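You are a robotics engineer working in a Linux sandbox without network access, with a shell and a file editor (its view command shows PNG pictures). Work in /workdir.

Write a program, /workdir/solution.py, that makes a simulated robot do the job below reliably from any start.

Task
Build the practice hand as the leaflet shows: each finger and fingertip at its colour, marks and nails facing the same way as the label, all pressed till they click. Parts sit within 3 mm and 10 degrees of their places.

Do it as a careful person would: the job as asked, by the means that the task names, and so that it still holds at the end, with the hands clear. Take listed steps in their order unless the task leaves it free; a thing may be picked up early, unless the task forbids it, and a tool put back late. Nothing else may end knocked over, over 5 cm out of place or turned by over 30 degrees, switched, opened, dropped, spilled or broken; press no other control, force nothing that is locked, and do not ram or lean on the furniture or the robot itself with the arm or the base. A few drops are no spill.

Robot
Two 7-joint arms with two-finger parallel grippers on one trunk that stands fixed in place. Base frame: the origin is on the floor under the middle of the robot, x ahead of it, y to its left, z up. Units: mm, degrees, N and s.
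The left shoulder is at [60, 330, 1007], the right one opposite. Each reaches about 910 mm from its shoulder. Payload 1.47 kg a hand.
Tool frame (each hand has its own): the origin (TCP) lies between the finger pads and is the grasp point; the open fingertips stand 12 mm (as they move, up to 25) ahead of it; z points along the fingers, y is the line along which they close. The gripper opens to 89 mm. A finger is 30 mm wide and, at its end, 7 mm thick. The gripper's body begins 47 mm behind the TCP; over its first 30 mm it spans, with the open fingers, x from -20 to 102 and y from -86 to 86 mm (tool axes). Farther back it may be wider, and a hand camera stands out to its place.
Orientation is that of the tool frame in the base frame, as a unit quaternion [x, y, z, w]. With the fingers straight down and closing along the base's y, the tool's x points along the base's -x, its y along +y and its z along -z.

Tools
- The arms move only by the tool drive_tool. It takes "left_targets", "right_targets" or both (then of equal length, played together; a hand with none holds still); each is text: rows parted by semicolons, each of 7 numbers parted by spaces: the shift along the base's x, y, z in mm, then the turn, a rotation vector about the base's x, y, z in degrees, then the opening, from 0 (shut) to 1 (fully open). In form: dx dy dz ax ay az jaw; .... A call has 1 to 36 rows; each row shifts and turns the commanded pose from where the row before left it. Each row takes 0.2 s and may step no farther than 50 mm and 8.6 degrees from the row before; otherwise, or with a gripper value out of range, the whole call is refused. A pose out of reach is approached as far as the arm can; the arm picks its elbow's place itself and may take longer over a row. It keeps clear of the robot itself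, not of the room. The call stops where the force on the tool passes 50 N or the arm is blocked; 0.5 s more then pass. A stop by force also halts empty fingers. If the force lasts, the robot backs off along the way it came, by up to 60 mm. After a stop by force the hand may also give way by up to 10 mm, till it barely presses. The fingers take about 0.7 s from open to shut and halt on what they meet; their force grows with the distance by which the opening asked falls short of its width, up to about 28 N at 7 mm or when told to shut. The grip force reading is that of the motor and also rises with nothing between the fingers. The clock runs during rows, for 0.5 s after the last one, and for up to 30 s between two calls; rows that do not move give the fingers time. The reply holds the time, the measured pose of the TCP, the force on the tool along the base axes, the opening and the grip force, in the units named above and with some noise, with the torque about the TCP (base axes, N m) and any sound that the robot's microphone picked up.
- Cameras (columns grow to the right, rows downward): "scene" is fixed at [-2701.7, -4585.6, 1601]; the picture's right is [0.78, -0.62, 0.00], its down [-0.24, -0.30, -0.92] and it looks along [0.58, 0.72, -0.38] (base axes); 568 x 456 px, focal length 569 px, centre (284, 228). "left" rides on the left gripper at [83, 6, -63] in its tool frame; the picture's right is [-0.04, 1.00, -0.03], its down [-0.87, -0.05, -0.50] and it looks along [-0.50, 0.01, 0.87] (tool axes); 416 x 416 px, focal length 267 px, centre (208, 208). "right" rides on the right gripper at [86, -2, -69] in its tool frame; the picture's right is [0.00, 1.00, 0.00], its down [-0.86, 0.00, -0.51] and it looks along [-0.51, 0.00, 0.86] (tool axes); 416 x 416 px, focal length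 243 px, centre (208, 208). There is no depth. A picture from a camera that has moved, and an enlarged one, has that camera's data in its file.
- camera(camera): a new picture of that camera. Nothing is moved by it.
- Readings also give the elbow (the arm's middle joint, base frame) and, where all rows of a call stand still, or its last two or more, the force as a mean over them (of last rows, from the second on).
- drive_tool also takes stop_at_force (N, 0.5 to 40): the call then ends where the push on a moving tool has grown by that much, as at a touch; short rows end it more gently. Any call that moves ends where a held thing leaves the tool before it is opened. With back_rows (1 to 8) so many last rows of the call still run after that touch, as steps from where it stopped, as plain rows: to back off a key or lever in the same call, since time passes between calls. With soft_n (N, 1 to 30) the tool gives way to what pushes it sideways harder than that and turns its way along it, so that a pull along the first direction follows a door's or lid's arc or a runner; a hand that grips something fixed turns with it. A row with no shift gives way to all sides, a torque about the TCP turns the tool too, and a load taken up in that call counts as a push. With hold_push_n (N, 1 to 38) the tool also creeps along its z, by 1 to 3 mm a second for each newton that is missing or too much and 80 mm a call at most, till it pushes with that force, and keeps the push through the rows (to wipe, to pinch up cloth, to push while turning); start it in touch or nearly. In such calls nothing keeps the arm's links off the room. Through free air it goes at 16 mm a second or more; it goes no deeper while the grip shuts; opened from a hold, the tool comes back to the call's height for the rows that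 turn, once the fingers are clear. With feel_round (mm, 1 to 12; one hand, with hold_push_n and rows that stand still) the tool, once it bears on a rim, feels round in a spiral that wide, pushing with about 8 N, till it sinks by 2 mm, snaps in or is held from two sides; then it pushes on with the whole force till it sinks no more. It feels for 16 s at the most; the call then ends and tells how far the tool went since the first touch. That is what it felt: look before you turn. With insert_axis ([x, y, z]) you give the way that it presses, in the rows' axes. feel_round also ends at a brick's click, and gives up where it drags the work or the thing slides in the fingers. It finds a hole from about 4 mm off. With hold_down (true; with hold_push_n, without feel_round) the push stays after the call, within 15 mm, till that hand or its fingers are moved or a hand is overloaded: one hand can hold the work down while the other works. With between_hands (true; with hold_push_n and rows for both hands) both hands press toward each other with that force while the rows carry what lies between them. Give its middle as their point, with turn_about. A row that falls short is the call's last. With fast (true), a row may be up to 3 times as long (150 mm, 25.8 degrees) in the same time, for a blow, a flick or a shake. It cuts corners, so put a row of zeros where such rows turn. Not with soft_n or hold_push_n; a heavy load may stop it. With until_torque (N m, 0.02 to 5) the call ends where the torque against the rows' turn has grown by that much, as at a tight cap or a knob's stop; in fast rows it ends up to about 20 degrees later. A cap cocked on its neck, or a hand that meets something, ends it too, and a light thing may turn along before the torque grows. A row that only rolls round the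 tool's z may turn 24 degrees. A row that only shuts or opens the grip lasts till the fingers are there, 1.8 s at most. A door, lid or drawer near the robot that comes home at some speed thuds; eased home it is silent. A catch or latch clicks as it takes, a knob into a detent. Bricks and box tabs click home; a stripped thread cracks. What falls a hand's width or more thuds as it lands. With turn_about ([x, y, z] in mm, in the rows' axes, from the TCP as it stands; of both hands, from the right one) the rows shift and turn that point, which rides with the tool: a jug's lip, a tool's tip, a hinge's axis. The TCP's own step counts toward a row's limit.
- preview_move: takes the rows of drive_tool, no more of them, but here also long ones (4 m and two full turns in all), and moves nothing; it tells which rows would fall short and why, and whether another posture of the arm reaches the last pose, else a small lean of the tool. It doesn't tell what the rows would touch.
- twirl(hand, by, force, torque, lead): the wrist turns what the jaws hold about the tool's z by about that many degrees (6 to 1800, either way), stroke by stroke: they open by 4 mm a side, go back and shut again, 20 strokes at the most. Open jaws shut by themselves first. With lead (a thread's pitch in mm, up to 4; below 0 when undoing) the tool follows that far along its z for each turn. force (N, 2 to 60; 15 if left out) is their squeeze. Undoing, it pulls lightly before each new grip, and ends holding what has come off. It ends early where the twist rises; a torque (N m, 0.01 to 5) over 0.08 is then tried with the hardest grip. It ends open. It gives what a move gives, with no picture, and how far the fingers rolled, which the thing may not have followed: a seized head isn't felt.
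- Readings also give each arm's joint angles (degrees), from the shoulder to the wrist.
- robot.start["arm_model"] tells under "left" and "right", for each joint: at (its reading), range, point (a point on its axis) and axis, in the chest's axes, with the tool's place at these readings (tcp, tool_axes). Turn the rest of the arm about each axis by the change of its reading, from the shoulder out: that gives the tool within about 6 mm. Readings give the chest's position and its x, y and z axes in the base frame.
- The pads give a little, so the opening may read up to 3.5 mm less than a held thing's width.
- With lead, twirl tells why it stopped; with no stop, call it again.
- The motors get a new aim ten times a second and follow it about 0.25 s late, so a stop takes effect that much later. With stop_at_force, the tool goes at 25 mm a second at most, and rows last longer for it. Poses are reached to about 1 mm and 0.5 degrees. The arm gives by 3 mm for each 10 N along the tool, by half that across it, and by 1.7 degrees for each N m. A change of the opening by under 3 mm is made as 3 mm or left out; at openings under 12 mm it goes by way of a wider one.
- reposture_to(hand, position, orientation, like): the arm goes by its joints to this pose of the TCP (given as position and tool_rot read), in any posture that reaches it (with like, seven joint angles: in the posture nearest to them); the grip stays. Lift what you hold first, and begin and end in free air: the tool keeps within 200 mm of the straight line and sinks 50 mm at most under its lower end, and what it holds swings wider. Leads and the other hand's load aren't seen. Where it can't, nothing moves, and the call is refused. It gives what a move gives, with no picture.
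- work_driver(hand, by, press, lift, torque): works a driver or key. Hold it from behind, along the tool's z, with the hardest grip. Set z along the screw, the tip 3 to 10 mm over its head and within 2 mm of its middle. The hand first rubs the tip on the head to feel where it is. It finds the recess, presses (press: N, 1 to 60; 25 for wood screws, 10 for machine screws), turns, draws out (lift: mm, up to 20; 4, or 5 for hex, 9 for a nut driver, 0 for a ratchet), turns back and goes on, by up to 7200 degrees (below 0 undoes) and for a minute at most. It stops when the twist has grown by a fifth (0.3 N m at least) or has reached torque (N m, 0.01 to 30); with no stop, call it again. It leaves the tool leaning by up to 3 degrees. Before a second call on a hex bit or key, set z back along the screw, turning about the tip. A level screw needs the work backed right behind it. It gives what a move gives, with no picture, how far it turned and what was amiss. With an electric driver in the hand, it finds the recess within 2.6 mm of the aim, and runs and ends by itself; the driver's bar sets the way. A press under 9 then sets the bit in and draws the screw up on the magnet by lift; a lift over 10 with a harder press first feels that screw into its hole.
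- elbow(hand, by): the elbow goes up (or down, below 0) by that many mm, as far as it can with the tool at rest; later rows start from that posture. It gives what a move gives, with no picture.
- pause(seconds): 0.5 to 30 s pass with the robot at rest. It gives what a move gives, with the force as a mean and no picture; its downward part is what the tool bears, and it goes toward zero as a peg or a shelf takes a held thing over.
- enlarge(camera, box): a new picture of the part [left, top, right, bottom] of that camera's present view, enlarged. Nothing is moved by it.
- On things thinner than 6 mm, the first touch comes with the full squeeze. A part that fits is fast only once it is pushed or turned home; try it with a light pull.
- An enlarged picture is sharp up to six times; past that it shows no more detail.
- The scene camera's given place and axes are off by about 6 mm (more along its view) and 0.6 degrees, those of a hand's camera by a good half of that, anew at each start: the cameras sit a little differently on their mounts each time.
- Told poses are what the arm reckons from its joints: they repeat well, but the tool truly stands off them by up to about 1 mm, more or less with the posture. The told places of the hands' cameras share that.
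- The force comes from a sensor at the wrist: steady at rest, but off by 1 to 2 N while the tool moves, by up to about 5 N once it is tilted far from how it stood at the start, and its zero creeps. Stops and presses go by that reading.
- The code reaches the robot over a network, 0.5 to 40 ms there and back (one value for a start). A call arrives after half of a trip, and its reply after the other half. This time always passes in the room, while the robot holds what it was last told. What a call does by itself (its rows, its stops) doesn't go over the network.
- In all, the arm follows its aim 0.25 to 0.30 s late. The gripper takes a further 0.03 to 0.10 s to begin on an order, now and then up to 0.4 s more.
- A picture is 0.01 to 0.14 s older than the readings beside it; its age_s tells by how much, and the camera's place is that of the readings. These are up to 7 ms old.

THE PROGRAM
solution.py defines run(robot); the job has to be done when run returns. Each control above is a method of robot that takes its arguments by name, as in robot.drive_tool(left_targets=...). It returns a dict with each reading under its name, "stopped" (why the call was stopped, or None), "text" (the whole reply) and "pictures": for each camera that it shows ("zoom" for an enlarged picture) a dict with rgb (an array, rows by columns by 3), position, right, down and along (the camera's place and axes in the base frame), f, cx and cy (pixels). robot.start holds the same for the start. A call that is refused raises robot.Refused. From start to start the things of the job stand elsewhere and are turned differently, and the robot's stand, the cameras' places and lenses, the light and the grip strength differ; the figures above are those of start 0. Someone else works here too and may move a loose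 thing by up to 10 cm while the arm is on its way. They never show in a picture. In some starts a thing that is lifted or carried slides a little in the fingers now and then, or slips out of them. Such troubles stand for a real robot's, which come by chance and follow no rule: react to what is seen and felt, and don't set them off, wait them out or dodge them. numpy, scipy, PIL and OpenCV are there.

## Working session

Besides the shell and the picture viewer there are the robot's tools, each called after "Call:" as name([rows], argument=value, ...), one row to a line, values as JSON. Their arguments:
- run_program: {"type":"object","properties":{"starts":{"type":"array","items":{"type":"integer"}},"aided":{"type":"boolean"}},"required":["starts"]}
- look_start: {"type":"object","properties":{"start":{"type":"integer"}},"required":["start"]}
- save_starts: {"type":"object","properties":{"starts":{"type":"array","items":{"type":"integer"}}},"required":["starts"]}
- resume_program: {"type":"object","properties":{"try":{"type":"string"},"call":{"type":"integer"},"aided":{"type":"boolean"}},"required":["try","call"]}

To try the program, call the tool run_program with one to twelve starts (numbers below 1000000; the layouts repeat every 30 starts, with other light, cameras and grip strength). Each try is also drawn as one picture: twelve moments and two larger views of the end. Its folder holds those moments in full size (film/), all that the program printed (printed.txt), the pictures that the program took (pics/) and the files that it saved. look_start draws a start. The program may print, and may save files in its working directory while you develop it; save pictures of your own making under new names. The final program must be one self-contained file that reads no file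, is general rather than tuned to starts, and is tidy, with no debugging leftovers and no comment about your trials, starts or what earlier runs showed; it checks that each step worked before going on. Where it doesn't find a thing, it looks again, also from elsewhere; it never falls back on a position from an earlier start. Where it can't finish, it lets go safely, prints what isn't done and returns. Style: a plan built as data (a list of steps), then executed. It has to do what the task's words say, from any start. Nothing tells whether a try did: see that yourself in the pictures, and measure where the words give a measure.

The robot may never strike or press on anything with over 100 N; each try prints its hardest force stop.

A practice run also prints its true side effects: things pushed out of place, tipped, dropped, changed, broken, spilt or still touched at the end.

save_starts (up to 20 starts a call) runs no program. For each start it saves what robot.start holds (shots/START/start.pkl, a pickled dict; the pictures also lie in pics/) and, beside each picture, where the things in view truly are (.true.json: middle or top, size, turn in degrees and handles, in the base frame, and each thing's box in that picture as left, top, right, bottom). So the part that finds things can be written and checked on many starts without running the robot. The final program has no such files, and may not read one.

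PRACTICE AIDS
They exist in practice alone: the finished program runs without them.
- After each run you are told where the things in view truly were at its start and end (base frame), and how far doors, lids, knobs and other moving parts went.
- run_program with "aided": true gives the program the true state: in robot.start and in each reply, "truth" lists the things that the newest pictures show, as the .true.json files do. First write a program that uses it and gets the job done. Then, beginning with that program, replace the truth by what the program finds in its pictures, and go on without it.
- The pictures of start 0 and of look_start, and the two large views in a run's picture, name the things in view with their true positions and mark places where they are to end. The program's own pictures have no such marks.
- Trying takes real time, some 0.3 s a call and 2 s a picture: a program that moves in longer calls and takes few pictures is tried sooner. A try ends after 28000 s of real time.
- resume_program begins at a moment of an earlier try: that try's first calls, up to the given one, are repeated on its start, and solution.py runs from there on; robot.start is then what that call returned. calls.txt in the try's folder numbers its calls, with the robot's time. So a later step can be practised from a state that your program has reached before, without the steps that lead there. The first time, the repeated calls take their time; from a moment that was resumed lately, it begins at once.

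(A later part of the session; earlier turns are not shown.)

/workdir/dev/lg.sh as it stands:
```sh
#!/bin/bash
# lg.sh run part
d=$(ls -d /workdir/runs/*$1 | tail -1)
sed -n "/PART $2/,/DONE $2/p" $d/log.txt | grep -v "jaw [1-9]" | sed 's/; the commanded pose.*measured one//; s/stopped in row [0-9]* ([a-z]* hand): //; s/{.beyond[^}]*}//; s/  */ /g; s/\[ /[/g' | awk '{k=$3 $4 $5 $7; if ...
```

Call:
run_program(starts=[176,177,179,180,181,182,183,184,185,186,187,188], aided=true)

```text
start 176: the program ran to its end; ended at 1308 s after 584 calls; force stops 0; side effects: none; picture: runs/064_start176/film.png
truly, at the start (base frame, mm): practice hand stand middle [593.0, 259.0, 780.0], turned 53.0 degrees; plastic palm middle [491.0, 510.0, 780.0], turned 79.0 degrees; plastic thumb middle [667.0, -103.0, 766.0], turned -72.0 degrees; plastic index finger middle [629.0, 151.0, 800.0], turned -73.0 degrees; plastic long finger middle [692.0, -39.0, 804.0], turned -72.0 degrees; plastic ring finger middle [645.0, 103.0, 802.0], turned 101.0 degrees; plastic little finger middle [748.0, 70.0, 766.0], turned 156.0 degrees; red fingertip middle [582.0, 63.0, 781.0], turned 94.0 degrees; yellow fingertip middle [627.0, 29.0, 771.0], turned 27.0 degrees; teal fingertip middle [658.0, -61.0, 771.0], turned 150.0 degrees; purple fingertip middle [577.0, 9.0, 771.0], turned 97.0 degrees; pink fingertip middle [584.0, 103.0, 771.0], turned -173.0 degrees; grey parts board middle [507.0, 444.0, 766.0], turned -84.0 degrees; pink parts board middle [622.0, 44.0, 767.0], turned -72.0 degrees
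truly, at the end (base frame, mm): practice hand stand middle [593.0, 258.0, 780.0], turned 51.0 degrees; plastic palm middle [583.0, 246.0, 837.0], turned 51.0 degrees; plastic thumb middle [550.0, 207.0, 865.0], turned 52.0 degrees; plastic index finger middle [571.0, 232.0, 917.0], turned 51.0 degrees; plastic long finger middle [585.0, 249.0, 922.0], turned 49.0 degrees; plastic ring finger middle [600.0, 267.0, 919.0], turned 51.0 degrees; plastic little finger middle [615.0, 285.0, 912.0], turned 51.0 degrees; red fingertip middle [550.0, 206.0, 901.0], turned 52.0 degrees; yellow fingertip middle [571.0, 231.0, 961.0], turned 51.0 degrees; teal fingertip middle [586.0, 249.0, 971.0], turned 50.0 degrees; purple fingertip middle [601.0, 268.0, 965.0], turned 51.0 degrees; pink fingertip middle [615.0, 284.0, 950.0], turned 52.0 degrees; grey parts board middle [507.0, 444.0, 766.0], turned -84.0 degrees
truly, parts that move: acetone pump slides from 0 (shut) to 8 (open) mm: -0 at the start, -0 to -0 on the way, -0 at the end
All steps are done.
real 2119s cpu 250s 304MB

start 177: the program ran to its end; ended at 1376 s after 608 calls; force stops 0; side effects: none; picture: runs/064_start177/film.png
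truly, at the start (base frame, mm): practice hand stand middle [680.0, 11.0, 786.0], turned -118.0 degrees; plastic palm middle [727.0, 150.0, 785.0], turned 180.0 degrees; plastic thumb middle [609.0, -358.0, 774.0], turned -29.0 degrees; plastic long finger middle [651.0, -302.0, 810.0], turned -85.0 degrees; plastic ring finger middle [637.0, -153.0, 807.0], turned -85.0 degrees; plastic little finger middle [670.0, -204.0, 777.0], turned 28.0 degrees; red fingertip middle [526.0, -228.0, 777.0], turned -105.0 degrees; yellow fingertip middle [569.0, -332.0, 786.0], turned 89.0 degrees; teal fingertip middle [608.0, -188.0, 777.0], turned 142.0 degrees; purple fingertip middle [573.0, -143.0, 777.0], turned -18.0 degrees; pink fingertip middle [520.0, -139.0, 777.0], turned -120.0 degrees; pink parts board middle [602.0, -206.0, 772.0], turned -85.0 degrees; instrument tray middle [664.0, -546.0, 778.0], turned -102.0 degrees; cotton pad middle [750.0, -395.0, 766.0], its own corners [[720.0, -365.0, 765.0], [720.0, -415.0, 765.0], [780.0, -424.0, 765.0], [781.0, -374.0, 765.0]], 100% lying open; cotton pad middle [765.0, -327.0, 766.0], its own corners [[741.0, -293.0, 765.0], [731.0, -341.0, 765.0], [789.0, -361.0, 766.0], [798.0, -312.0, 766.0]], 100% lying open
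truly, at the end (base frame, mm): practice hand stand middle [655.0, 2.0, 786.0], turned -113.0 degrees; plastic palm middle [661.0, 17.0, 843.0], turned -113.0 degrees; plastic thumb middle [681.0, 64.0, 870.0], turned -114.0 degrees; plastic index finger middle [668.0, 34.0, 922.0], turned -114.0 degrees; plastic long finger middle [659.0, 13.0, 927.0], turned -116.0 degrees; plastic ring finger middle [650.0, -8.0, 924.0], turned -113.0 degrees; plastic little finger middle [641.0, -29.0, 917.0], turned -116.0 degrees; red fingertip middle [681.0, 65.0, 907.0], turned -114.0 degrees; yellow fingertip middle [668.0, 35.0, 967.0], turned -114.0 degrees; teal fingertip middle [659.0, 13.0, 975.0], turned -113.0 degrees; purple fingertip middle [650.0, -8.0, 970.0], turned -116.0 degrees; pink fingertip middle [641.0, -29.0, 955.0], turned -111.0 degrees
truly, parts that move: acetone pump slides from 0 (shut) to 8 (open) mm: -0 at the start, -0 to -0 on the way, -0 at the end
All steps are done.
real 2115s cpu 257s 297MB

start 179: the program ran to its end; ended at 1577 s after 654 calls; force stops 0; side effects: ph index tip on the floor; picture: runs/064_start179/film.png
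truly, at the start (base frame, mm): practice hand stand middle [544.0, 158.0, 782.0], turned 104.0 degrees; plastic palm middle [559.0, 412.0, 782.0], turned 39.0 degrees; plastic thumb middle [738.0, -12.0, 768.0], turned -165.0 degrees; plastic index finger middle [602.0, 26.0, 774.0], turned -17.0 degrees; plastic long finger middle [647.0, -171.0, 806.0], turned -86.0 degrees; plastic ring finger middle [637.0, -21.0, 804.0], turned -86.0 degrees; plastic little finger middle [673.0, -73.0, 774.0], turned -172.0 degrees; red fingertip middle [540.0, -99.0, 773.0], turned 33.0 degrees; yellow fingertip middle [593.0, -186.0, 773.0], turned -53.0 degrees; teal fingertip middle [511.0, 11.0, 773.0], turned -81.0 degrees; purple fingertip middle [571.0, -137.0, 773.0], turned -150.0 degrees; pink fingertip middle [581.0, -100.0, 773.0], turned -30.0 degrees; pink parts board middle [601.0, -74.0, 769.0], turned -86.0 degrees; grey parts board middle [532.0, 367.0, 768.0], turned -92.0 degrees; gel brush middle [734.0, 41.0, 764.0], turned -60.0 degrees
truly, at the end (base frame, mm): practice hand stand middle [544.0, 158.0, 782.0], turned 104.0 degrees; plastic palm middle [548.0, 143.0, 839.0], turned 105.0 degrees; plastic thumb middle [561.0, 93.0, 867.0], turned 105.0 degrees; plastic index finger middle [553.0, 124.0, 919.0], turned 105.0 degrees; plastic long finger middle [547.0, 147.0, 923.0], turned 103.0 degrees; plastic ring finger middle [541.0, 169.0, 921.0], turned 104.0 degrees; plastic little finger middle [535.0, 191.0, 913.0], turned 104.0 degrees; red fingertip middle [540.0, -99.0, 773.0], turned 32.0 degrees; yellow fingertip middle [566.0, 6.0, 8.0], turned -89.0 degrees; teal fingertip middle [547.0, 147.0, 972.0], turned 105.0 degrees; purple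 fingertip middle [571.0, -137.0, 773.0], turned -151.0 degrees; pink fingertip middle [581.0, -100.0, 773.0], turned -30.0 degrees; grey parts board middle [532.0, 367.0, 768.0], turned -92.0 degrees; practice hand leaflet middle [463.0, 708.0, 892.0], turned -83.0 degrees
truly, parts that move: pink curing lamp sixty second button slides from 0 (shut) to 3 (open) mm: -0 at the start, -0 to -0 on the way, -0 at the end; pink curing lamp ten second button slides from 0 (shut) to 3 (open) mm: -0 at the start, -0 to -0 on the way, -0 at the end; drill bit turns from 0 (shut) to 360 (open) degrees: 0 at the start, 0 to 0 on the way, 0 at the end
purple finger: it has shifted in the grip
yellow tip: the yellow tip is no longer in the grip
yellow tip: there was no room to take it
Stopped: the yellow tip can be neither gripped nor pushed free. Not done: fit part yellow tip, fit part red tip, fit part pink tip, fit part purple tip, put stand back, inspect
real 2222s cpu 294s 348MB

start 180: the program ran to its end; ended at 1380 s after 604 calls; force stops 0; side effects: none; picture: runs/064_start180/film.png
truly, at the start (base frame, mm): practice hand stand middle [629.0, 219.0, 780.0], turned 90.0 degrees; plastic palm middle [688.0, 431.0, 779.0], turned -30.0 degrees; plastic thumb middle [564.0, 17.0, 771.0], turned -12.0 degrees; plastic index finger middle [645.0, 23.0, 771.0], turned -11.0 degrees; plastic long finger middle [658.0, -174.0, 803.0], turned -78.0 degrees; plastic ring finger middle [673.0, -19.0, 801.0], turned -80.0 degrees; plastic little finger middle [636.0, -43.0, 771.0], turned 144.0 degrees; red fingertip middle [599.0, -85.0, 780.0], turned 99.0 degrees; yellow fingertip middle [607.0, 4.0, 771.0], turned 18.0 degrees; teal fingertip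 middle [566.0, -137.0, 771.0], turned -15.0 degrees; purple fingertip middle [587.0, -102.0, 771.0], turned 153.0 degrees; pink fingertip middle [576.0, -47.0, 780.0], turned 83.0 degrees; pink parts board middle [636.0, -71.0, 766.0], turned -88.0 degrees; grey parts board middle [625.0, 433.0, 766.0], turned -65.0 degrees
truly, at the end (base frame, mm): practice hand stand middle [629.0, 220.0, 780.0], turned 91.0 degrees; plastic palm middle [630.0, 204.0, 837.0], turned 91.0 degrees; plastic thumb middle [631.0, 153.0, 864.0], turned 91.0 degrees; plastic index finger middle [630.0, 186.0, 916.0], turned 90.0 degrees; plastic long finger middle [630.0, 209.0, 921.0], turned 91.0 degrees; plastic ring finger middle [629.0, 231.0, 918.0], turned 91.0 degrees; plastic little finger middle [629.0, 254.0, 911.0], turned 93.0 degrees; red fingertip middle [631.0, 153.0, 901.0], turned 91.0 degrees; yellow fingertip middle [630.0, 185.0, 961.0], turned 90.0 degrees; teal fingertip middle [630.0, 208.0, 970.0], turned 91.0 degrees; purple fingertip middle [630.0, 232.0, 965.0], turned 91.0 degrees; pink fingertip middle [629.0, 254.0, 950.0], turned 92.0 degrees
yellow finger: there was no room to take it
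All steps are done.
real 2110s cpu 250s 380MB

start 181: the program ran to its end; ended at 1470 s after 633 calls; force stops 0; side effects: none; picture: runs/064_start181/film.png
truly, at the start (base frame, mm): practice hand stand middle [607.0, 75.0, 785.0], turned -157.0 degrees; plastic palm middle [572.0, 364.0, 784.0], turned -26.0 degrees; plastic thumb middle [515.0, -56.0, 776.0], turned 49.0 degrees; plastic index finger middle [657.0, -77.0, 776.0], turned -9.0 degrees; plastic long finger middle [643.0, -268.0, 809.0], turned -85.0 degrees; plastic ring finger middle [630.0, -119.0, 806.0], turned -92.0 degrees; plastic little finger middle [664.0, -154.0, 776.0], turned -151.0 degrees; red fingertip middle [583.0, -125.0, 776.0], turned 158.0 degrees; yellow fingertip middle [577.0, -291.0, 776.0], turned -130.0 degrees; teal fingertip middle [608.0, -264.0, 776.0], turned 124.0 degrees; purple fingertip middle [594.0, -85.0, 776.0], turned -1.0 degrees; pink fingertip middle [475.0, -227.0, 770.0], turned -177.0 degrees; pink parts board middle [594.0, -172.0, 771.0], turned -85.0 degrees; grey parts board middle [619.0, 306.0, 771.0], turned -87.0 degrees; gel brush middle [731.0, -47.0, 766.0], turned -89.0 degrees
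truly, at the end (base frame, mm): practice hand stand middle [607.0, 75.0, 785.0], turned -157.0 degrees; plastic palm middle [622.0, 81.0, 842.0], turned -157.0 degrees; plastic thumb middle [669.0, 102.0, 869.0], turned -157.0 degrees; plastic index finger middle [639.0, 89.0, 921.0], turned -156.0 degrees; plastic long finger middle [618.0, 79.0, 926.0], turned -156.0 degrees; plastic ring finger middle [597.0, 70.0, 923.0], turned -156.0 degrees; plastic little finger middle [576.0, 61.0, 916.0], turned -157.0 degrees; red fingertip middle [669.0, 102.0, 906.0], turned -158.0 degrees; yellow fingertip middle [639.0, 89.0, 966.0], turned -156.0 degrees; teal fingertip middle [618.0, 80.0, 975.0], turned -156.0 degrees; purple fingertip middle [596.0, 71.0, 970.0], turned -157.0 degrees; pink fingertip middle [575.0, 61.0, 955.0], turned -156.0 degrees; practice hand leaflet middle [580.0, 650.0, 894.0], turned -90.0 degrees
truly, parts that move: acetone pump slides from 0 (shut) to 8 (open) mm: -0 at the start, -0 to -0 on the way, -0 at the end
purple finger: it has shifted in the grip
All steps are done.
real 2207s cpu 248s 287MB

start 182: the program ran to its end; ended at 1253 s after 547 calls; force stops 0; side effects: none; picture: runs/064_start182/film.png
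truly, at the start (base frame, mm): practice hand stand middle [635.0, 9.0, 792.0], turned -111.0 degrees; plastic palm middle [665.0, 180.0, 831.0], turned 109.0 degrees; plastic thumb middle [729.0, -315.0, 782.0], turned 42.0 degrees; plastic index finger middle [687.0, -157.0, 812.0], turned 87.0 degrees; plastic long finger middle [690.0, -107.0, 816.0], turned 87.0 degrees; plastic ring finger middle [678.0, -307.0, 814.0], turned -88.0 degrees; plastic little finger middle [684.0, -207.0, 806.0], turned -93.0 degrees; red fingertip middle [609.0, -170.0, 793.0], turned 93.0 degrees; yellow fingertip middle [662.0, -383.0, 777.0], turned -84.0 degrees; teal fingertip middle [566.0, -182.0, 783.0], turned -65.0 degrees; purple fingertip middle [573.0, -256.0, 783.0], turned -164.0 degrees; pink fingertip middle [575.0, -126.0, 783.0], turned -146.0 degrees; pink parts board middle [644.0, -205.0, 779.0], turned -93.0 degrees
truly, at the end (base frame, mm): practice hand stand middle [635.0, 9.0, 792.0], turned -112.0 degrees; plastic palm middle [640.0, 23.0, 849.0], turned -112.0 degrees; plastic thumb middle [659.0, 71.0, 877.0], turned -110.0 degrees; plastic index finger middle [647.0, 41.0, 929.0], turned -111.0 degrees; plastic long finger middle [639.0, 20.0, 933.0], turned -111.0 degrees; plastic ring finger middle [630.0, -2.0, 931.0], turned -110.0 degrees; plastic little finger middle [622.0, -23.0, 923.0], turned -114.0 degrees; red fingertip middle [659.0, 72.0, 913.0], turned -110.0 degrees; yellow fingertip middle [647.0, 41.0, 973.0], turned -113.0 degrees; teal fingertip middle [638.0, 20.0, 982.0], turned -112.0 degrees; purple fingertip middle [630.0, -2.0, 977.0], turned -111.0 degrees; pink fingertip middle [621.0, -23.0, 962.0], turned -112.0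 degrees
teal finger: the teal finger is no longer in the grip
teal finger: there was no room to take it
purple finger: the purple finger is no longer in the grip
All steps are done.
real 1932s cpu 227s 351MB

start 183: the program ran to its end; ended at 1376 s after 628 calls; force stops 0; side effects: none; picture: runs/064_start183/film.png
truly, at the start (base frame, mm): practice hand stand middle [614.0, -6.0, 786.0], turned 80.0 degrees; plastic palm middle [656.0, 244.0, 786.0], turned -128.0 degrees; plastic thumb middle [596.0, -294.0, 778.0], turned -15.0 degrees; plastic index finger middle [713.0, -154.0, 777.0], turned 83.0 degrees; plastic long finger middle [600.0, -356.0, 810.0], turned 80.0 degrees; plastic ring finger middle [647.0, -214.0, 808.0], turned -114.0 degrees; plastic little finger middle [708.0, -271.0, 772.0], turned -101.0 degrees; red fingertip middle [562.0, -207.0, 787.0], turned -78.0 degrees; yellow fingertip middle [484.0, -369.0, 771.0], turned -122.0 degrees; teal fingertip middle [565.0, -145.0, 777.0], turned -75.0 degrees; purple fingertip middle [518.0, -200.0, 777.0], turned -117.0 degrees; pink fingertip middle [544.0, -253.0, 777.0], turned -120.0 degrees; pink parts board middle [593.0, -249.0, 773.0], turned -108.0 degrees; grey parts board middle [669.0, 173.0, 772.0], turned -78.0 degrees
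truly, at the end (base frame, mm): practice hand stand middle [614.0, -7.0, 786.0], turned 79.0 degrees; plastic palm middle [611.0, -22.0, 843.0], turned 79.0 degrees; plastic thumb middle [602.0, -73.0, 871.0], turned 81.0 degrees; plastic index finger middle [608.0, -41.0, 923.0], turned 80.0 degrees; plastic long finger middle [612.0, -18.0, 927.0], turned 79.0 degrees; plastic ring finger middle [616.0, 4.0, 925.0], turned 79.0 degrees; plastic little finger middle [620.0, 27.0, 917.0], turned 80.0 degrees; red fingertip middle [602.0, -73.0, 907.0], turned 79.0 degrees; yellow fingertip middle [608.0, -41.0, 967.0], turned 80.0 degrees; teal fingertip middle [612.0, -18.0, 976.0], turned 80.0 degrees; purple fingertip middle [616.0, 4.0, 971.0], turned 79.0 degrees; pink fingertip middle [621.0, 27.0, 956.0], turned 83.0 degrees
truly, parts that move: acetone pump slides from 0 (shut) to 8 (open) mm: -0 at the start, -0 to -0 on the way, -0 at the end
purple finger: the purple finger is no longer in the grip
purple tip: the purple tip is no longer in the grip
All steps are done.
real 2161s cpu 252s 313MB

start 184: the program ran to its end; ended at 1404 s after 597 calls; force stops 0; side effects: none; picture: runs/064_start184/film.png
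truly, at the start (base frame, mm): practice hand stand middle [541.0, 75.0, 791.0], turned 48.0 degrees; plastic palm middle [763.0, 304.0, 785.0], turned -152.0 degrees; plastic thumb middle [565.0, -275.0, 782.0], turned 113.0 degrees; plastic index finger middle [580.0, -129.0, 809.0], turned -96.0 degrees; plastic long finger middle [622.0, -103.0, 815.0], turned 60.0 degrees; plastic ring finger middle [505.0, -261.0, 811.0], turned -115.0 degrees; plastic little finger middle [607.0, -196.0, 782.0], turned 137.0 degrees; red fingertip middle [564.0, -32.0, 782.0], turned -142.0 degrees; yellow fingertip middle [528.0, -148.0, 782.0], turned 114.0 degrees; teal fingertip middle [469.0, -236.0, 782.0], turned 24.0 degrees; purple fingertip middle [486.0, -178.0, 791.0], turned 73.0 degrees; pink fingertip middle [513.0, -63.0, 782.0], turned -171.0 degrees; pink parts board middle [538.0, -172.0, 777.0], turned -119.0 degrees; grey parts board middle [644.0, 306.0, 777.0], turned -99.0 degrees; cotton pad middle [700.0, -346.0, 771.0], its own corners [[671.0, -315.0, 770.0], [669.0, -366.0, 770.0], [729.0, -377.0, 770.0], [731.0, -326.0, 770.0]], 100% lying open; cotton pad middle [717.0, -279.0, 771.0], its own corners [[694.0, -244.0, 770.0], [683.0, -292.0, 770.0], [740.0, -314.0, 771.0], [751.0, -265.0, 771.0]], 100% lying open
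truly, at the end (base frame, mm): practice hand stand middle [540.0, 74.0, 791.0], turned 47.0 degrees; plastic palm middle [529.0, 62.0, 848.0], turned 47.0 degrees; plastic thumb middle [494.0, 25.0, 875.0], turned 47.0 degrees; plastic index finger middle [517.0, 49.0, 927.0], turned 47.0 degrees; plastic long finger middle [532.0, 66.0, 932.0], turned 47.0 degrees; plastic ring finger middle [548.0, 82.0, 929.0], turned 46.0 degrees; plastic little finger middle [564.0, 99.0, 922.0], turned 46.0 degrees; red fingertip middle [494.0, 24.0, 912.0], turned 47.0 degrees; yellow fingertip middle [517.0, 49.0, 972.0], turned 48.0 degrees; teal fingertip middle [533.0, 65.0, 980.0], turned 46.0 degrees; purple fingertip middle [548.0, 82.0, 975.0], turned 47.0 degrees; pink fingertip middle [564.0, 99.0, 961.0], turned 46.0 degrees
palm: the stand is not where it was
All steps are done.
real 2104s cpu 236s 310MB

start 185: the program ran to its end; ended at 1382 s after 602 calls; force stops 0; side effects: none; picture: runs/064_start185/film.png
truly, at the start (base frame, mm): practice hand stand middle [609.0, 174.0, 782.0], turned -156.0 degrees; plastic palm middle [643.0, 391.0, 781.0], turned 110.0 degrees; plastic thumb middle [528.0, -130.0, 773.0], turned -31.0 degrees; plastic index finger middle [691.0, -51.0, 773.0], turned -139.0 degrees; plastic long finger middle [613.0, -258.0, 806.0], turned 82.0 degrees; plastic ring finger middle [648.0, -113.0, 803.0], turned 80.0 degrees; plastic little finger middle [684.0, -139.0, 773.0], turned -18.0 degrees; red fingertip middle [546.0, -204.0, 782.0], turned 88.0 degrees; yellow fingertip middle [507.0, -202.0, 773.0], turned -131.0 degrees; teal fingertip middle [617.0, -81.0, 773.0], turned -137.0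 degrees; purple fingertip middle [573.0, -67.0, 782.0], turned -113.0 degrees; pink fingertip middle [572.0, -159.0, 773.0], turned 84.0 degrees; pink parts board middle [598.0, -152.0, 768.0], turned -104.0 degrees
truly, at the end (base frame, mm): practice hand stand middle [609.0, 174.0, 782.0], turned -156.0 degrees; plastic palm middle [623.0, 181.0, 839.0], turned -156.0 degrees; plastic thumb middle [670.0, 202.0, 866.0], turned -156.0 degrees; plastic index finger middle [640.0, 188.0, 918.0], turned -155.0 degrees; plastic long finger middle [619.0, 179.0, 923.0], turned -155.0 degrees; plastic ring finger middle [598.0, 170.0, 920.0], turned -156.0 degrees; plastic little finger middle [577.0, 160.0, 913.0], turned -155.0 degrees; red fingertip middle [670.0, 202.0, 903.0], turned -155.0 degrees; yellow fingertip middle [640.0, 189.0, 963.0], turned -156.0 degrees; teal fingertip middle [619.0, 179.0, 972.0], turned -156.0 degrees; purple fingertip middle [598.0, 170.0, 967.0], turned -156.0 degrees; pink fingertip middle [577.0, 160.0, 952.0], turned -157.0 degrees
truly, parts that move: acetone pump slides from 0 (shut) to 8 (open) mm: -0 at the start, -0 to -0 on the way, -0 at the end
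red finger: it has shifted in the grip
red tip: the red tip is no longer in the grip
All steps are done.
real 2098s cpu 249s 290MB

start 186: the program ran to its end; ended at 1344 s after 584 calls; force stops 0; side effects: none; picture: runs/064_start186/film.png
truly, at the start (base frame, mm): practice hand stand middle [641.0, 114.0, 782.0], turned 87.0 degrees; plastic palm middle [625.0, 392.0, 781.0], turned -133.0 degrees; plastic thumb middle [535.0, -113.0, 773.0], turned -83.0 degrees; plastic index finger middle [692.0, -9.0, 774.0], turned -10.0 degrees; plastic long finger middle [634.0, -68.0, 805.0], turned -85.0 degrees; plastic ring finger middle [654.0, -110.0, 803.0], turned 77.0 degrees; plastic little finger middle [646.0, -210.0, 796.0], turned -86.0 degrees; red fingertip middle [547.0, -233.0, 773.0], turned -63.0 degrees; yellow fingertip middle [593.0, -154.0, 773.0], turned -118.0 degrees; teal fingertip middle [586.0, -16.0, 782.0], turned -79.0 degrees; purple fingertip middle [557.0, -66.0, 773.0], turned -160.0 degrees; pink fingertip middle [611.0, -188.0, 773.0], turned -125.0 degrees; grey parts board middle [631.0, 311.0, 768.0], turned -70.0 degrees; pink parts board middle [614.0, -107.0, 768.0], turned -94.0 degrees; gel brush middle [780.0, 19.0, 763.0], turned -87.0 degrees
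truly, at the end (base frame, mm): practice hand stand middle [641.0, 114.0, 782.0], turned 87.0 degrees; plastic palm middle [640.0, 98.0, 839.0], turned 87.0 degrees; plastic thumb middle [637.0, 47.0, 867.0], turned 88.0 degrees; plastic index finger middle [639.0, 80.0, 919.0], turned 87.0 degrees; plastic long finger middle [640.0, 103.0, 923.0], turned 88.0 degrees; plastic ring finger middle [641.0, 126.0, 921.0], turned 86.0 degrees; plastic little finger middle [643.0, 149.0, 913.0], turned 86.0 degrees; red fingertip middle [638.0, 47.0, 903.0], turned 85.0 degrees; yellow fingertip middle [639.0, 79.0, 963.0], turned 86.0 degrees; teal fingertip middle [641.0, 103.0, 972.0], turned 88.0 degrees; purple fingertip middle [642.0, 126.0, 967.0], turned 88.0 degrees; pink fingertip middle [643.0, 149.0, 952.0], turned 87.0 degrees
red tip: the red tip is no longer in the grip
All steps are done.
real 2072s cpu 237s 300MB

start 187: the program ran to its end; ended at 1397 s after 611 calls; force stops 0; side effects: none; picture: runs/064_start187/film.png
truly, at the start (base frame, mm): practice hand stand middle [618.0, 196.0, 781.0], turned -68.0 degrees; plastic palm middle [530.0, 466.0, 781.0], turned -148.0 degrees; plastic thumb middle [717.0, -145.0, 773.0], turned -29.0 degrees; plastic index finger middle [674.0, 92.0, 773.0], turned -166.0 degrees; plastic long finger middle [688.0, -120.0, 805.0], turned -79.0 degrees; plastic ring finger middle [660.0, 27.0, 803.0], turned -79.0 degrees; plastic little finger middle [669.0, -22.0, 795.0], turned 101.0 degrees; red fingertip middle [609.0, 24.0, 772.0], turned 146.0 degrees; yellow fingertip middle [637.0, -107.0, 772.0], turned -124.0 degrees; teal fingertip middle [548.0, 40.0, 772.0], turned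 163.0 degrees; purple fingertip middle [568.0, -8.0, 772.0], turned 121.0 degrees; pink fingertip middle [570.0, -116.0, 772.0], turned 128.0 degrees; grey parts board middle [556.0, 407.0, 767.0], turned -69.0 degrees; practice nail middle [667.0, 442.0, 770.0], turned -91.0 degrees; practice nail middle [758.0, 346.0, 770.0], turned -89.0 degrees; gel brush middle [721.0, 141.0, 763.0], turned -85.0 degrees
truly, at the end (base frame, mm): practice hand stand middle [618.0, 197.0, 781.0], turned -66.0 degrees; plastic palm middle [612.0, 212.0, 839.0], turned -66.0 degrees; plastic thumb middle [592.0, 259.0, 866.0], turned -68.0 degrees; plastic index finger middle [605.0, 229.0, 918.0], turned -66.0 degrees; plastic long finger middle [614.0, 208.0, 923.0], turned -68.0 degrees; plastic ring finger middle [623.0, 187.0, 920.0], turned -66.0 degrees; plastic little finger middle [632.0, 166.0, 913.0], turned -64.0 degrees; red fingertip middle [591.0, 259.0, 903.0], turned -68.0 degrees; yellow fingertip middle [604.0, 229.0, 962.0], turned -67.0 degrees; teal fingertip middle [613.0, 208.0, 972.0], turned -67.0 degrees; purple fingertip middle [623.0, 186.0, 966.0], turned -65.0 degrees; pink fingertip middle [632.0, 166.0, 952.0], turned -67.0 degrees; grey parts board middle [556.0, 407.0, 768.0], turned -69.0 degrees
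truly, parts that move: acetone pump slides from 0 (shut) to 8 (open) mm: -0 at the start, -0 to -0 on the way, -0 at the end
All steps are done.
real 2122s cpu 232s 283MB

start 188: the program ran to its end; ended at 1765 s after 752 calls; force stops 0; side effects: none; picture: runs/064_start188/film.png
truly, at the start (base frame, mm): practice hand stand middle [682.0, 114.0, 776.0], turned 84.0 degrees; plastic palm middle [650.0, 353.0, 776.0], turned -20.0 degrees; plastic thumb middle [740.0, -50.0, 762.0], turned -32.0 degrees; plastic index finger middle [748.0, -5.0, 762.0], turned -97.0 degrees; plastic long finger middle [717.0, -240.0, 800.0], turned -75.0 degrees; plastic ring finger middle [679.0, -95.0, 797.0], turned 105.0 degrees; plastic little finger middle [663.0, -167.0, 768.0], turned -167.0 degrees; red fingertip middle [581.0, -101.0, 767.0], turned 63.0 degrees; yellow fingertip middle [546.0, -251.0, 761.0], turned -178.0 degrees; teal fingertip middle [571.0, -75.0, 767.0], turned -103.0 degrees; purple fingertip middle [584.0, -191.0, 767.0], turned 119.0 degrees; pink fingertip middle [609.0, -179.0, 776.0], turned 81.0 degrees; pink parts board middle [653.0, -154.0, 762.0], turned -75.0 degrees; grey parts board middle [662.0, 291.0, 762.0], turned -91.0 degrees
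truly, at the end (base frame, mm): practice hand stand middle [712.0, 125.0, 776.0], turned 84.0 degrees; plastic palm middle [711.0, 109.0, 833.0], turned 84.0 degrees; plastic thumb middle [705.0, 58.0, 861.0], turned 86.0 degrees; plastic index finger middle [709.0, 91.0, 913.0], turned 84.0 degrees; plastic long finger middle [711.0, 114.0, 917.0], turned 85.0 degrees; plastic ring finger middle [714.0, 136.0, 915.0], turned 81.0 degrees; plastic little finger middle [716.0, 159.0, 907.0], turned 84.0 degrees; red fingertip middle [706.0, 58.0, 897.0], turned 85.0 degrees; yellow fingertip middle [709.0, 90.0, 957.0], turned 84.0 degrees; teal fingertip middle [712.0, 114.0, 966.0], turned 86.0 degrees; purple fingertip middle [714.0, 136.0, 961.0], turned 84.0 degrees; pink fingertip middle [716.0, 160.0, 946.0], turned 84.0 degrees
truly, parts that move: acetone pump slides from 0 (shut) to 8 (open) mm: -0 at the start, -0 to -0 on the way, -0 at the end
yellow finger: the yellow finger is no longer in the grip
teal tip: there was no room to take it
pink tip: the pink tip is no longer in the grip
All steps are done.
real 2472s cpu 304s 347MB
```

```bash
cd /workdir; dev/lg.sh 064_start179 "yellow tip" | grep -v REPOST| head -42; echo; grep -h "PUSHED\|SETBACK" runs/064_start188/log.txt; python3 dev/t_drops.py | grep 064_
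```

```text
821 c359 PART yellow tip
821 c359 grip right w17 lean 58 twist 23 padend [6.5 0.5 4.5] total 13.6
838 c367 see v74 yellow tip 0.78 d[0.5 0.8 -0.1] r[0.1 -1.2 2.5] err[1 1 -1]
838 c367 grip right w17 lean 60 twist 23 padend [6.5 0.3 4.5] total 13.6
846 c370 feel -0.9 off [-0.1 -0.5 -0.9] F [-0.7 -0.4 0.8]
848 c372 jaw 0 -> 16.8 F [-0.7 -0.6 0.2]
848 c373 inhand v75 0.55 d[0.1 1.1 0.4] r[0.1 -0.6 3. ] err[2 2 -1]
853 c375 next spot [615. -255. 758.2] z[0 0 100] yaw-90 lean 30 twist -96 cam low
867 c383 inhand v76 0.62 d[0.1 0.1 0.2] r[0. -0.3 0.3] err[0 0 -2]
871 c384 feel 5.5 off [0.9 1. 5.5] F [-1.9 -1. -0.1]
873 c385 feel 5.2 off [-0.2 -0.7 5.2] F [-1.4 -0.7 -0.3]
876 c387 grip right w17 lean 0 twist 67 padend [-7.7 2.1 1.5] total 1.9
885 c390 see v77 yellow tip 0.55 d[4.2 -1.4 0. ] r[0.7 0.2 -10.5] err[1 0 -1]
885 c390 grip right w17 lean 1 twist 57 padend [-7.7 2.1 1.5] total 1.9
894 c393 feel -0.3 off [-0. -0.2 -0.3] F [-0.9 0.2 0.8]
896 c395 jaw 0 -> 16.3 F [-0.4 -0.3 0.1]
896 c396 inhand v78 0.54 d[0.1 0. 0.2] r[0.2 1.2 -0.6] err[1 1 -2]
901 c398 next home [553.3 123.6 944.2] z[0 0 100] yaw105 lean 1 twist -132 cam low
901 c399 ! ['heard: thud']
901 c399 STOP None the held thing left the tool
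905 c399 push None the held thing left the tool moved [-44.3 260.2 156.5] 110.2deg F [-0.3 -0.3 0.4] op 0.0
905 c399 SETBACK the yellow tip is no longer in the grip
905 c400 ! ['heard: thud, thud, thud']
907 c400 SETBACK the yellow tip is no longer in the grip
907 c400 HUNT yellow tip [572.3 8.4 979.1]
920 c407 see v81 yellow tip 0.00 REJECTED d[0. 0. 0.] r[0. 0. 0.] err[47 -265 768]
920 c407 see v81 yellow tip -1.00 REJECTED None 
920 c407 see v81 yellow tip 0.00 REJECTED d[0. 0. 0.] r[0. 0. 0.] err[47 -265 768]
936 c415 see v85 rack 0.69 d[1.1 0.9 0.3] r[0.1 -0.1 0.1] err[1 0 -2]
936 c415 see v85 stand 0.62 d[1.8 -1. -0.2] r[-0. -0.2 -0.1] 
950 c421 see v88 yellow tip 0.00 REJECTED d[0. 0. 0.] r[0. 0. 0.] err[47 -265 768]
950 c421 see v88 yellow tip -1.00 REJECTED None 
950 c421 see v88 yellow tip 0.00 REJECTED d[0. 0. 0.] r[0. 0. 0.] err[47 -265 768]
961 c427 see v91 yellow tip -0.36 REJECTED d[-0.1 -0.9 -0.1] r[-4.6 4.9 148.5] err[48 -265 768]
961 c427 see v91 yellow tip -1.00 REJECTED None 
961 c427 see v91 yellow tip -0.36 REJECTED d[-0.1 -0.9 -0.1] r[-4.6 4.9 148.5] err[48 -265 768]
985 c435 see v94 yellow tip 0.00 REJECTED d[0. 0. 0.] r[0. 0. 0.] err[47 -265 768]
985 c435 see v94 yellow tip -0.39 REJECTED d[-493.5 -51.6 -1.4] r[-1.6 3. -13.8] err[86 228 768]
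985 c435 see v94 yellow tip 0.00 REJECTED d[0. 0. 0.] r[0. 0. 0.] err[47 -265 768]
1000 c441 see v97 yellow tip 0.00 REJECTED d[0. 0. 0.] r[0. 0. 0.] err[47 -265 768]
1000 c441 see v97 yellow tip -1.00 REJECTED None 
1000 c441 see v97 yellow tip 0.00 REJECTED d[0. 0. 0.] r[0. 0. 0.] err[47 -265 768]

  374 c152 SETBACK the yellow finger is no longer in the grip
  380 c157 SETBACK the yellow finger is no longer in the grip
 1055 c448  PUSHED stand [30.1 10.9  0. ] [29.9 10.8  0.1]
 1055 c448 SETBACK there was no room to take it
 1415 c606 SETBACK the pink tip is no longer in the grip
 1417 c607 SETBACK the pink tip is no longer in the grip
54 red tip 064_start186 inland 129 went 71 
63 pink tip 064_start188 inland 116 went 35 
64 yellow finger 064_start188 inland 54 went 33 
115 teal finger 064_start182 inland 174 went 95 
146 purple tip 064_start183 inland 205 went 140 
194 red tip 064_start185 inland 128 went 44 
209 purple finger 064_start182 inland 135 went 57 
221 yellow tip 064_start179 inland 118 went 7 FLOOR
231 purple finger 064_start183 inland 138 went 66 
```

```bash
cd /workdir; dev/lg.sh 064_start179 "yellow tip" | grep -v "REPOST\|REJECTED" | sed -n '24,50p'; dev/lg.sh 064_start179 "yellow tip" | grep "tip 0\.[1-9]" | sed -n '3,20p'
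```

```text
907 c400 SETBACK the yellow tip is no longer in the grip
907 c400 HUNT yellow tip [572.3 8.4 979.1]
936 c415 see v85 rack 0.69 d[1.1 0.9 0.3] r[0.1 -0.1 0.1] err[1 0 -2]
936 c415 see v85 stand 0.62 d[1.8 -1. -0.2] r[-0. -0.2 -0.1] 
1377 c591 see v157 yellow tip 0.48 d[-1121.4 -180.1 -2.3] r[-50. 77.5 -60.4] err[70 853 752]
1395 c599 see v161 yellow tip 0.49 d[0.6 4. 0.5] r[8.2 1.9 5.4] err[69 853 750]
1395 c599 HUNT yellow tip [634.9 859.3 757.8]
1406 c605 see v164 yellow tip 0.48 d[-0.1 -0. -0.6] r[-1.6 1.1 2.7] err[69 854 749]
1406 c605 SETBACK there was no room to take it
1443 c614 see v168 yellow tip 0.49 d[-0.2 0.9 0. ] r[-1. 6.6 -4. ] err[68 854 747]
1443 c614 HUNT yellow tip [634. 860. 755.3]
1460 c621 see v171 yellow tip 0.47 d[2.5 0.8 -0.2] r[2.6 -8.3 -2.3] err[68 854 747]
1460 c621 SETBACK there was no room to take it
1489 c630 see v175 yellow tip 0.51 d[0.5 -0.3 0.3] r[-0.9 -2.3 -0.3] err[68 854 747]
1489 c630 HUNT yellow tip [634.3 860. 755.3]
1506 c636 see v178 yellow tip 0.48 d[0.8 0.9 -0.7] r[1.6 -0.2 -0.1] err[68 855 747]
1506 c636 SETBACK there was no room to take it
1540 c645 see v182 yellow tip 0.50 d[-0. -1.1 0.8] r[-1.5 -3.4 1.4] err[69 854 748]
1540 c645 HUNT yellow tip [634.5 860. 755.7]
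1555 c651 see v185 yellow tip 0.48 d[-0.5 0.7 0. ] r[1.8 2.6 -0.3] err[68 854 747]
1377 c591 see v157 yellow tip 0.48 d[-1121.4 -180.1 -2.3] r[-50. 77.5 -60.4] err[70 853 752]
1395 c599 see v161 yellow tip 0.49 d[0.6 4. 0.5] r[8.2 1.9 5.4] err[69 853 750]
1406 c605 see v164 yellow tip 0.48 d[-0.1 -0. -0.6] r[-1.6 1.1 2.7] err[69 854 749]
1443 c614 see v168 yellow tip 0.49 d[-0.2 0.9 0. ] r[-1. 6.6 -4. ] err[68 854 747]
1460 c621 see v171 yellow tip 0.47 d[2.5 0.8 -0.2] r[2.6 -8.3 -2.3] err[68 854 747]
1489 c630 see v175 yellow tip 0.51 d[0.5 -0.3 0.3] r[-0.9 -2.3 -0.3] err[68 854 747]
1506 c636 see v178 yellow tip 0.48 d[0.8 0.9 -0.7] r[1.6 -0.2 -0.1] err[68 855 747]
1540 c645 see v182 yellow tip 0.50 d[-0. -1.1 0.8] r[-1.5 -3.4 1.4] err[69 854 748]
1555 c651 see v185 yellow tip 0.48 d[-0.5 0.7 0. ] r[1.8 2.6 -0.3] err[68 854 747]
```

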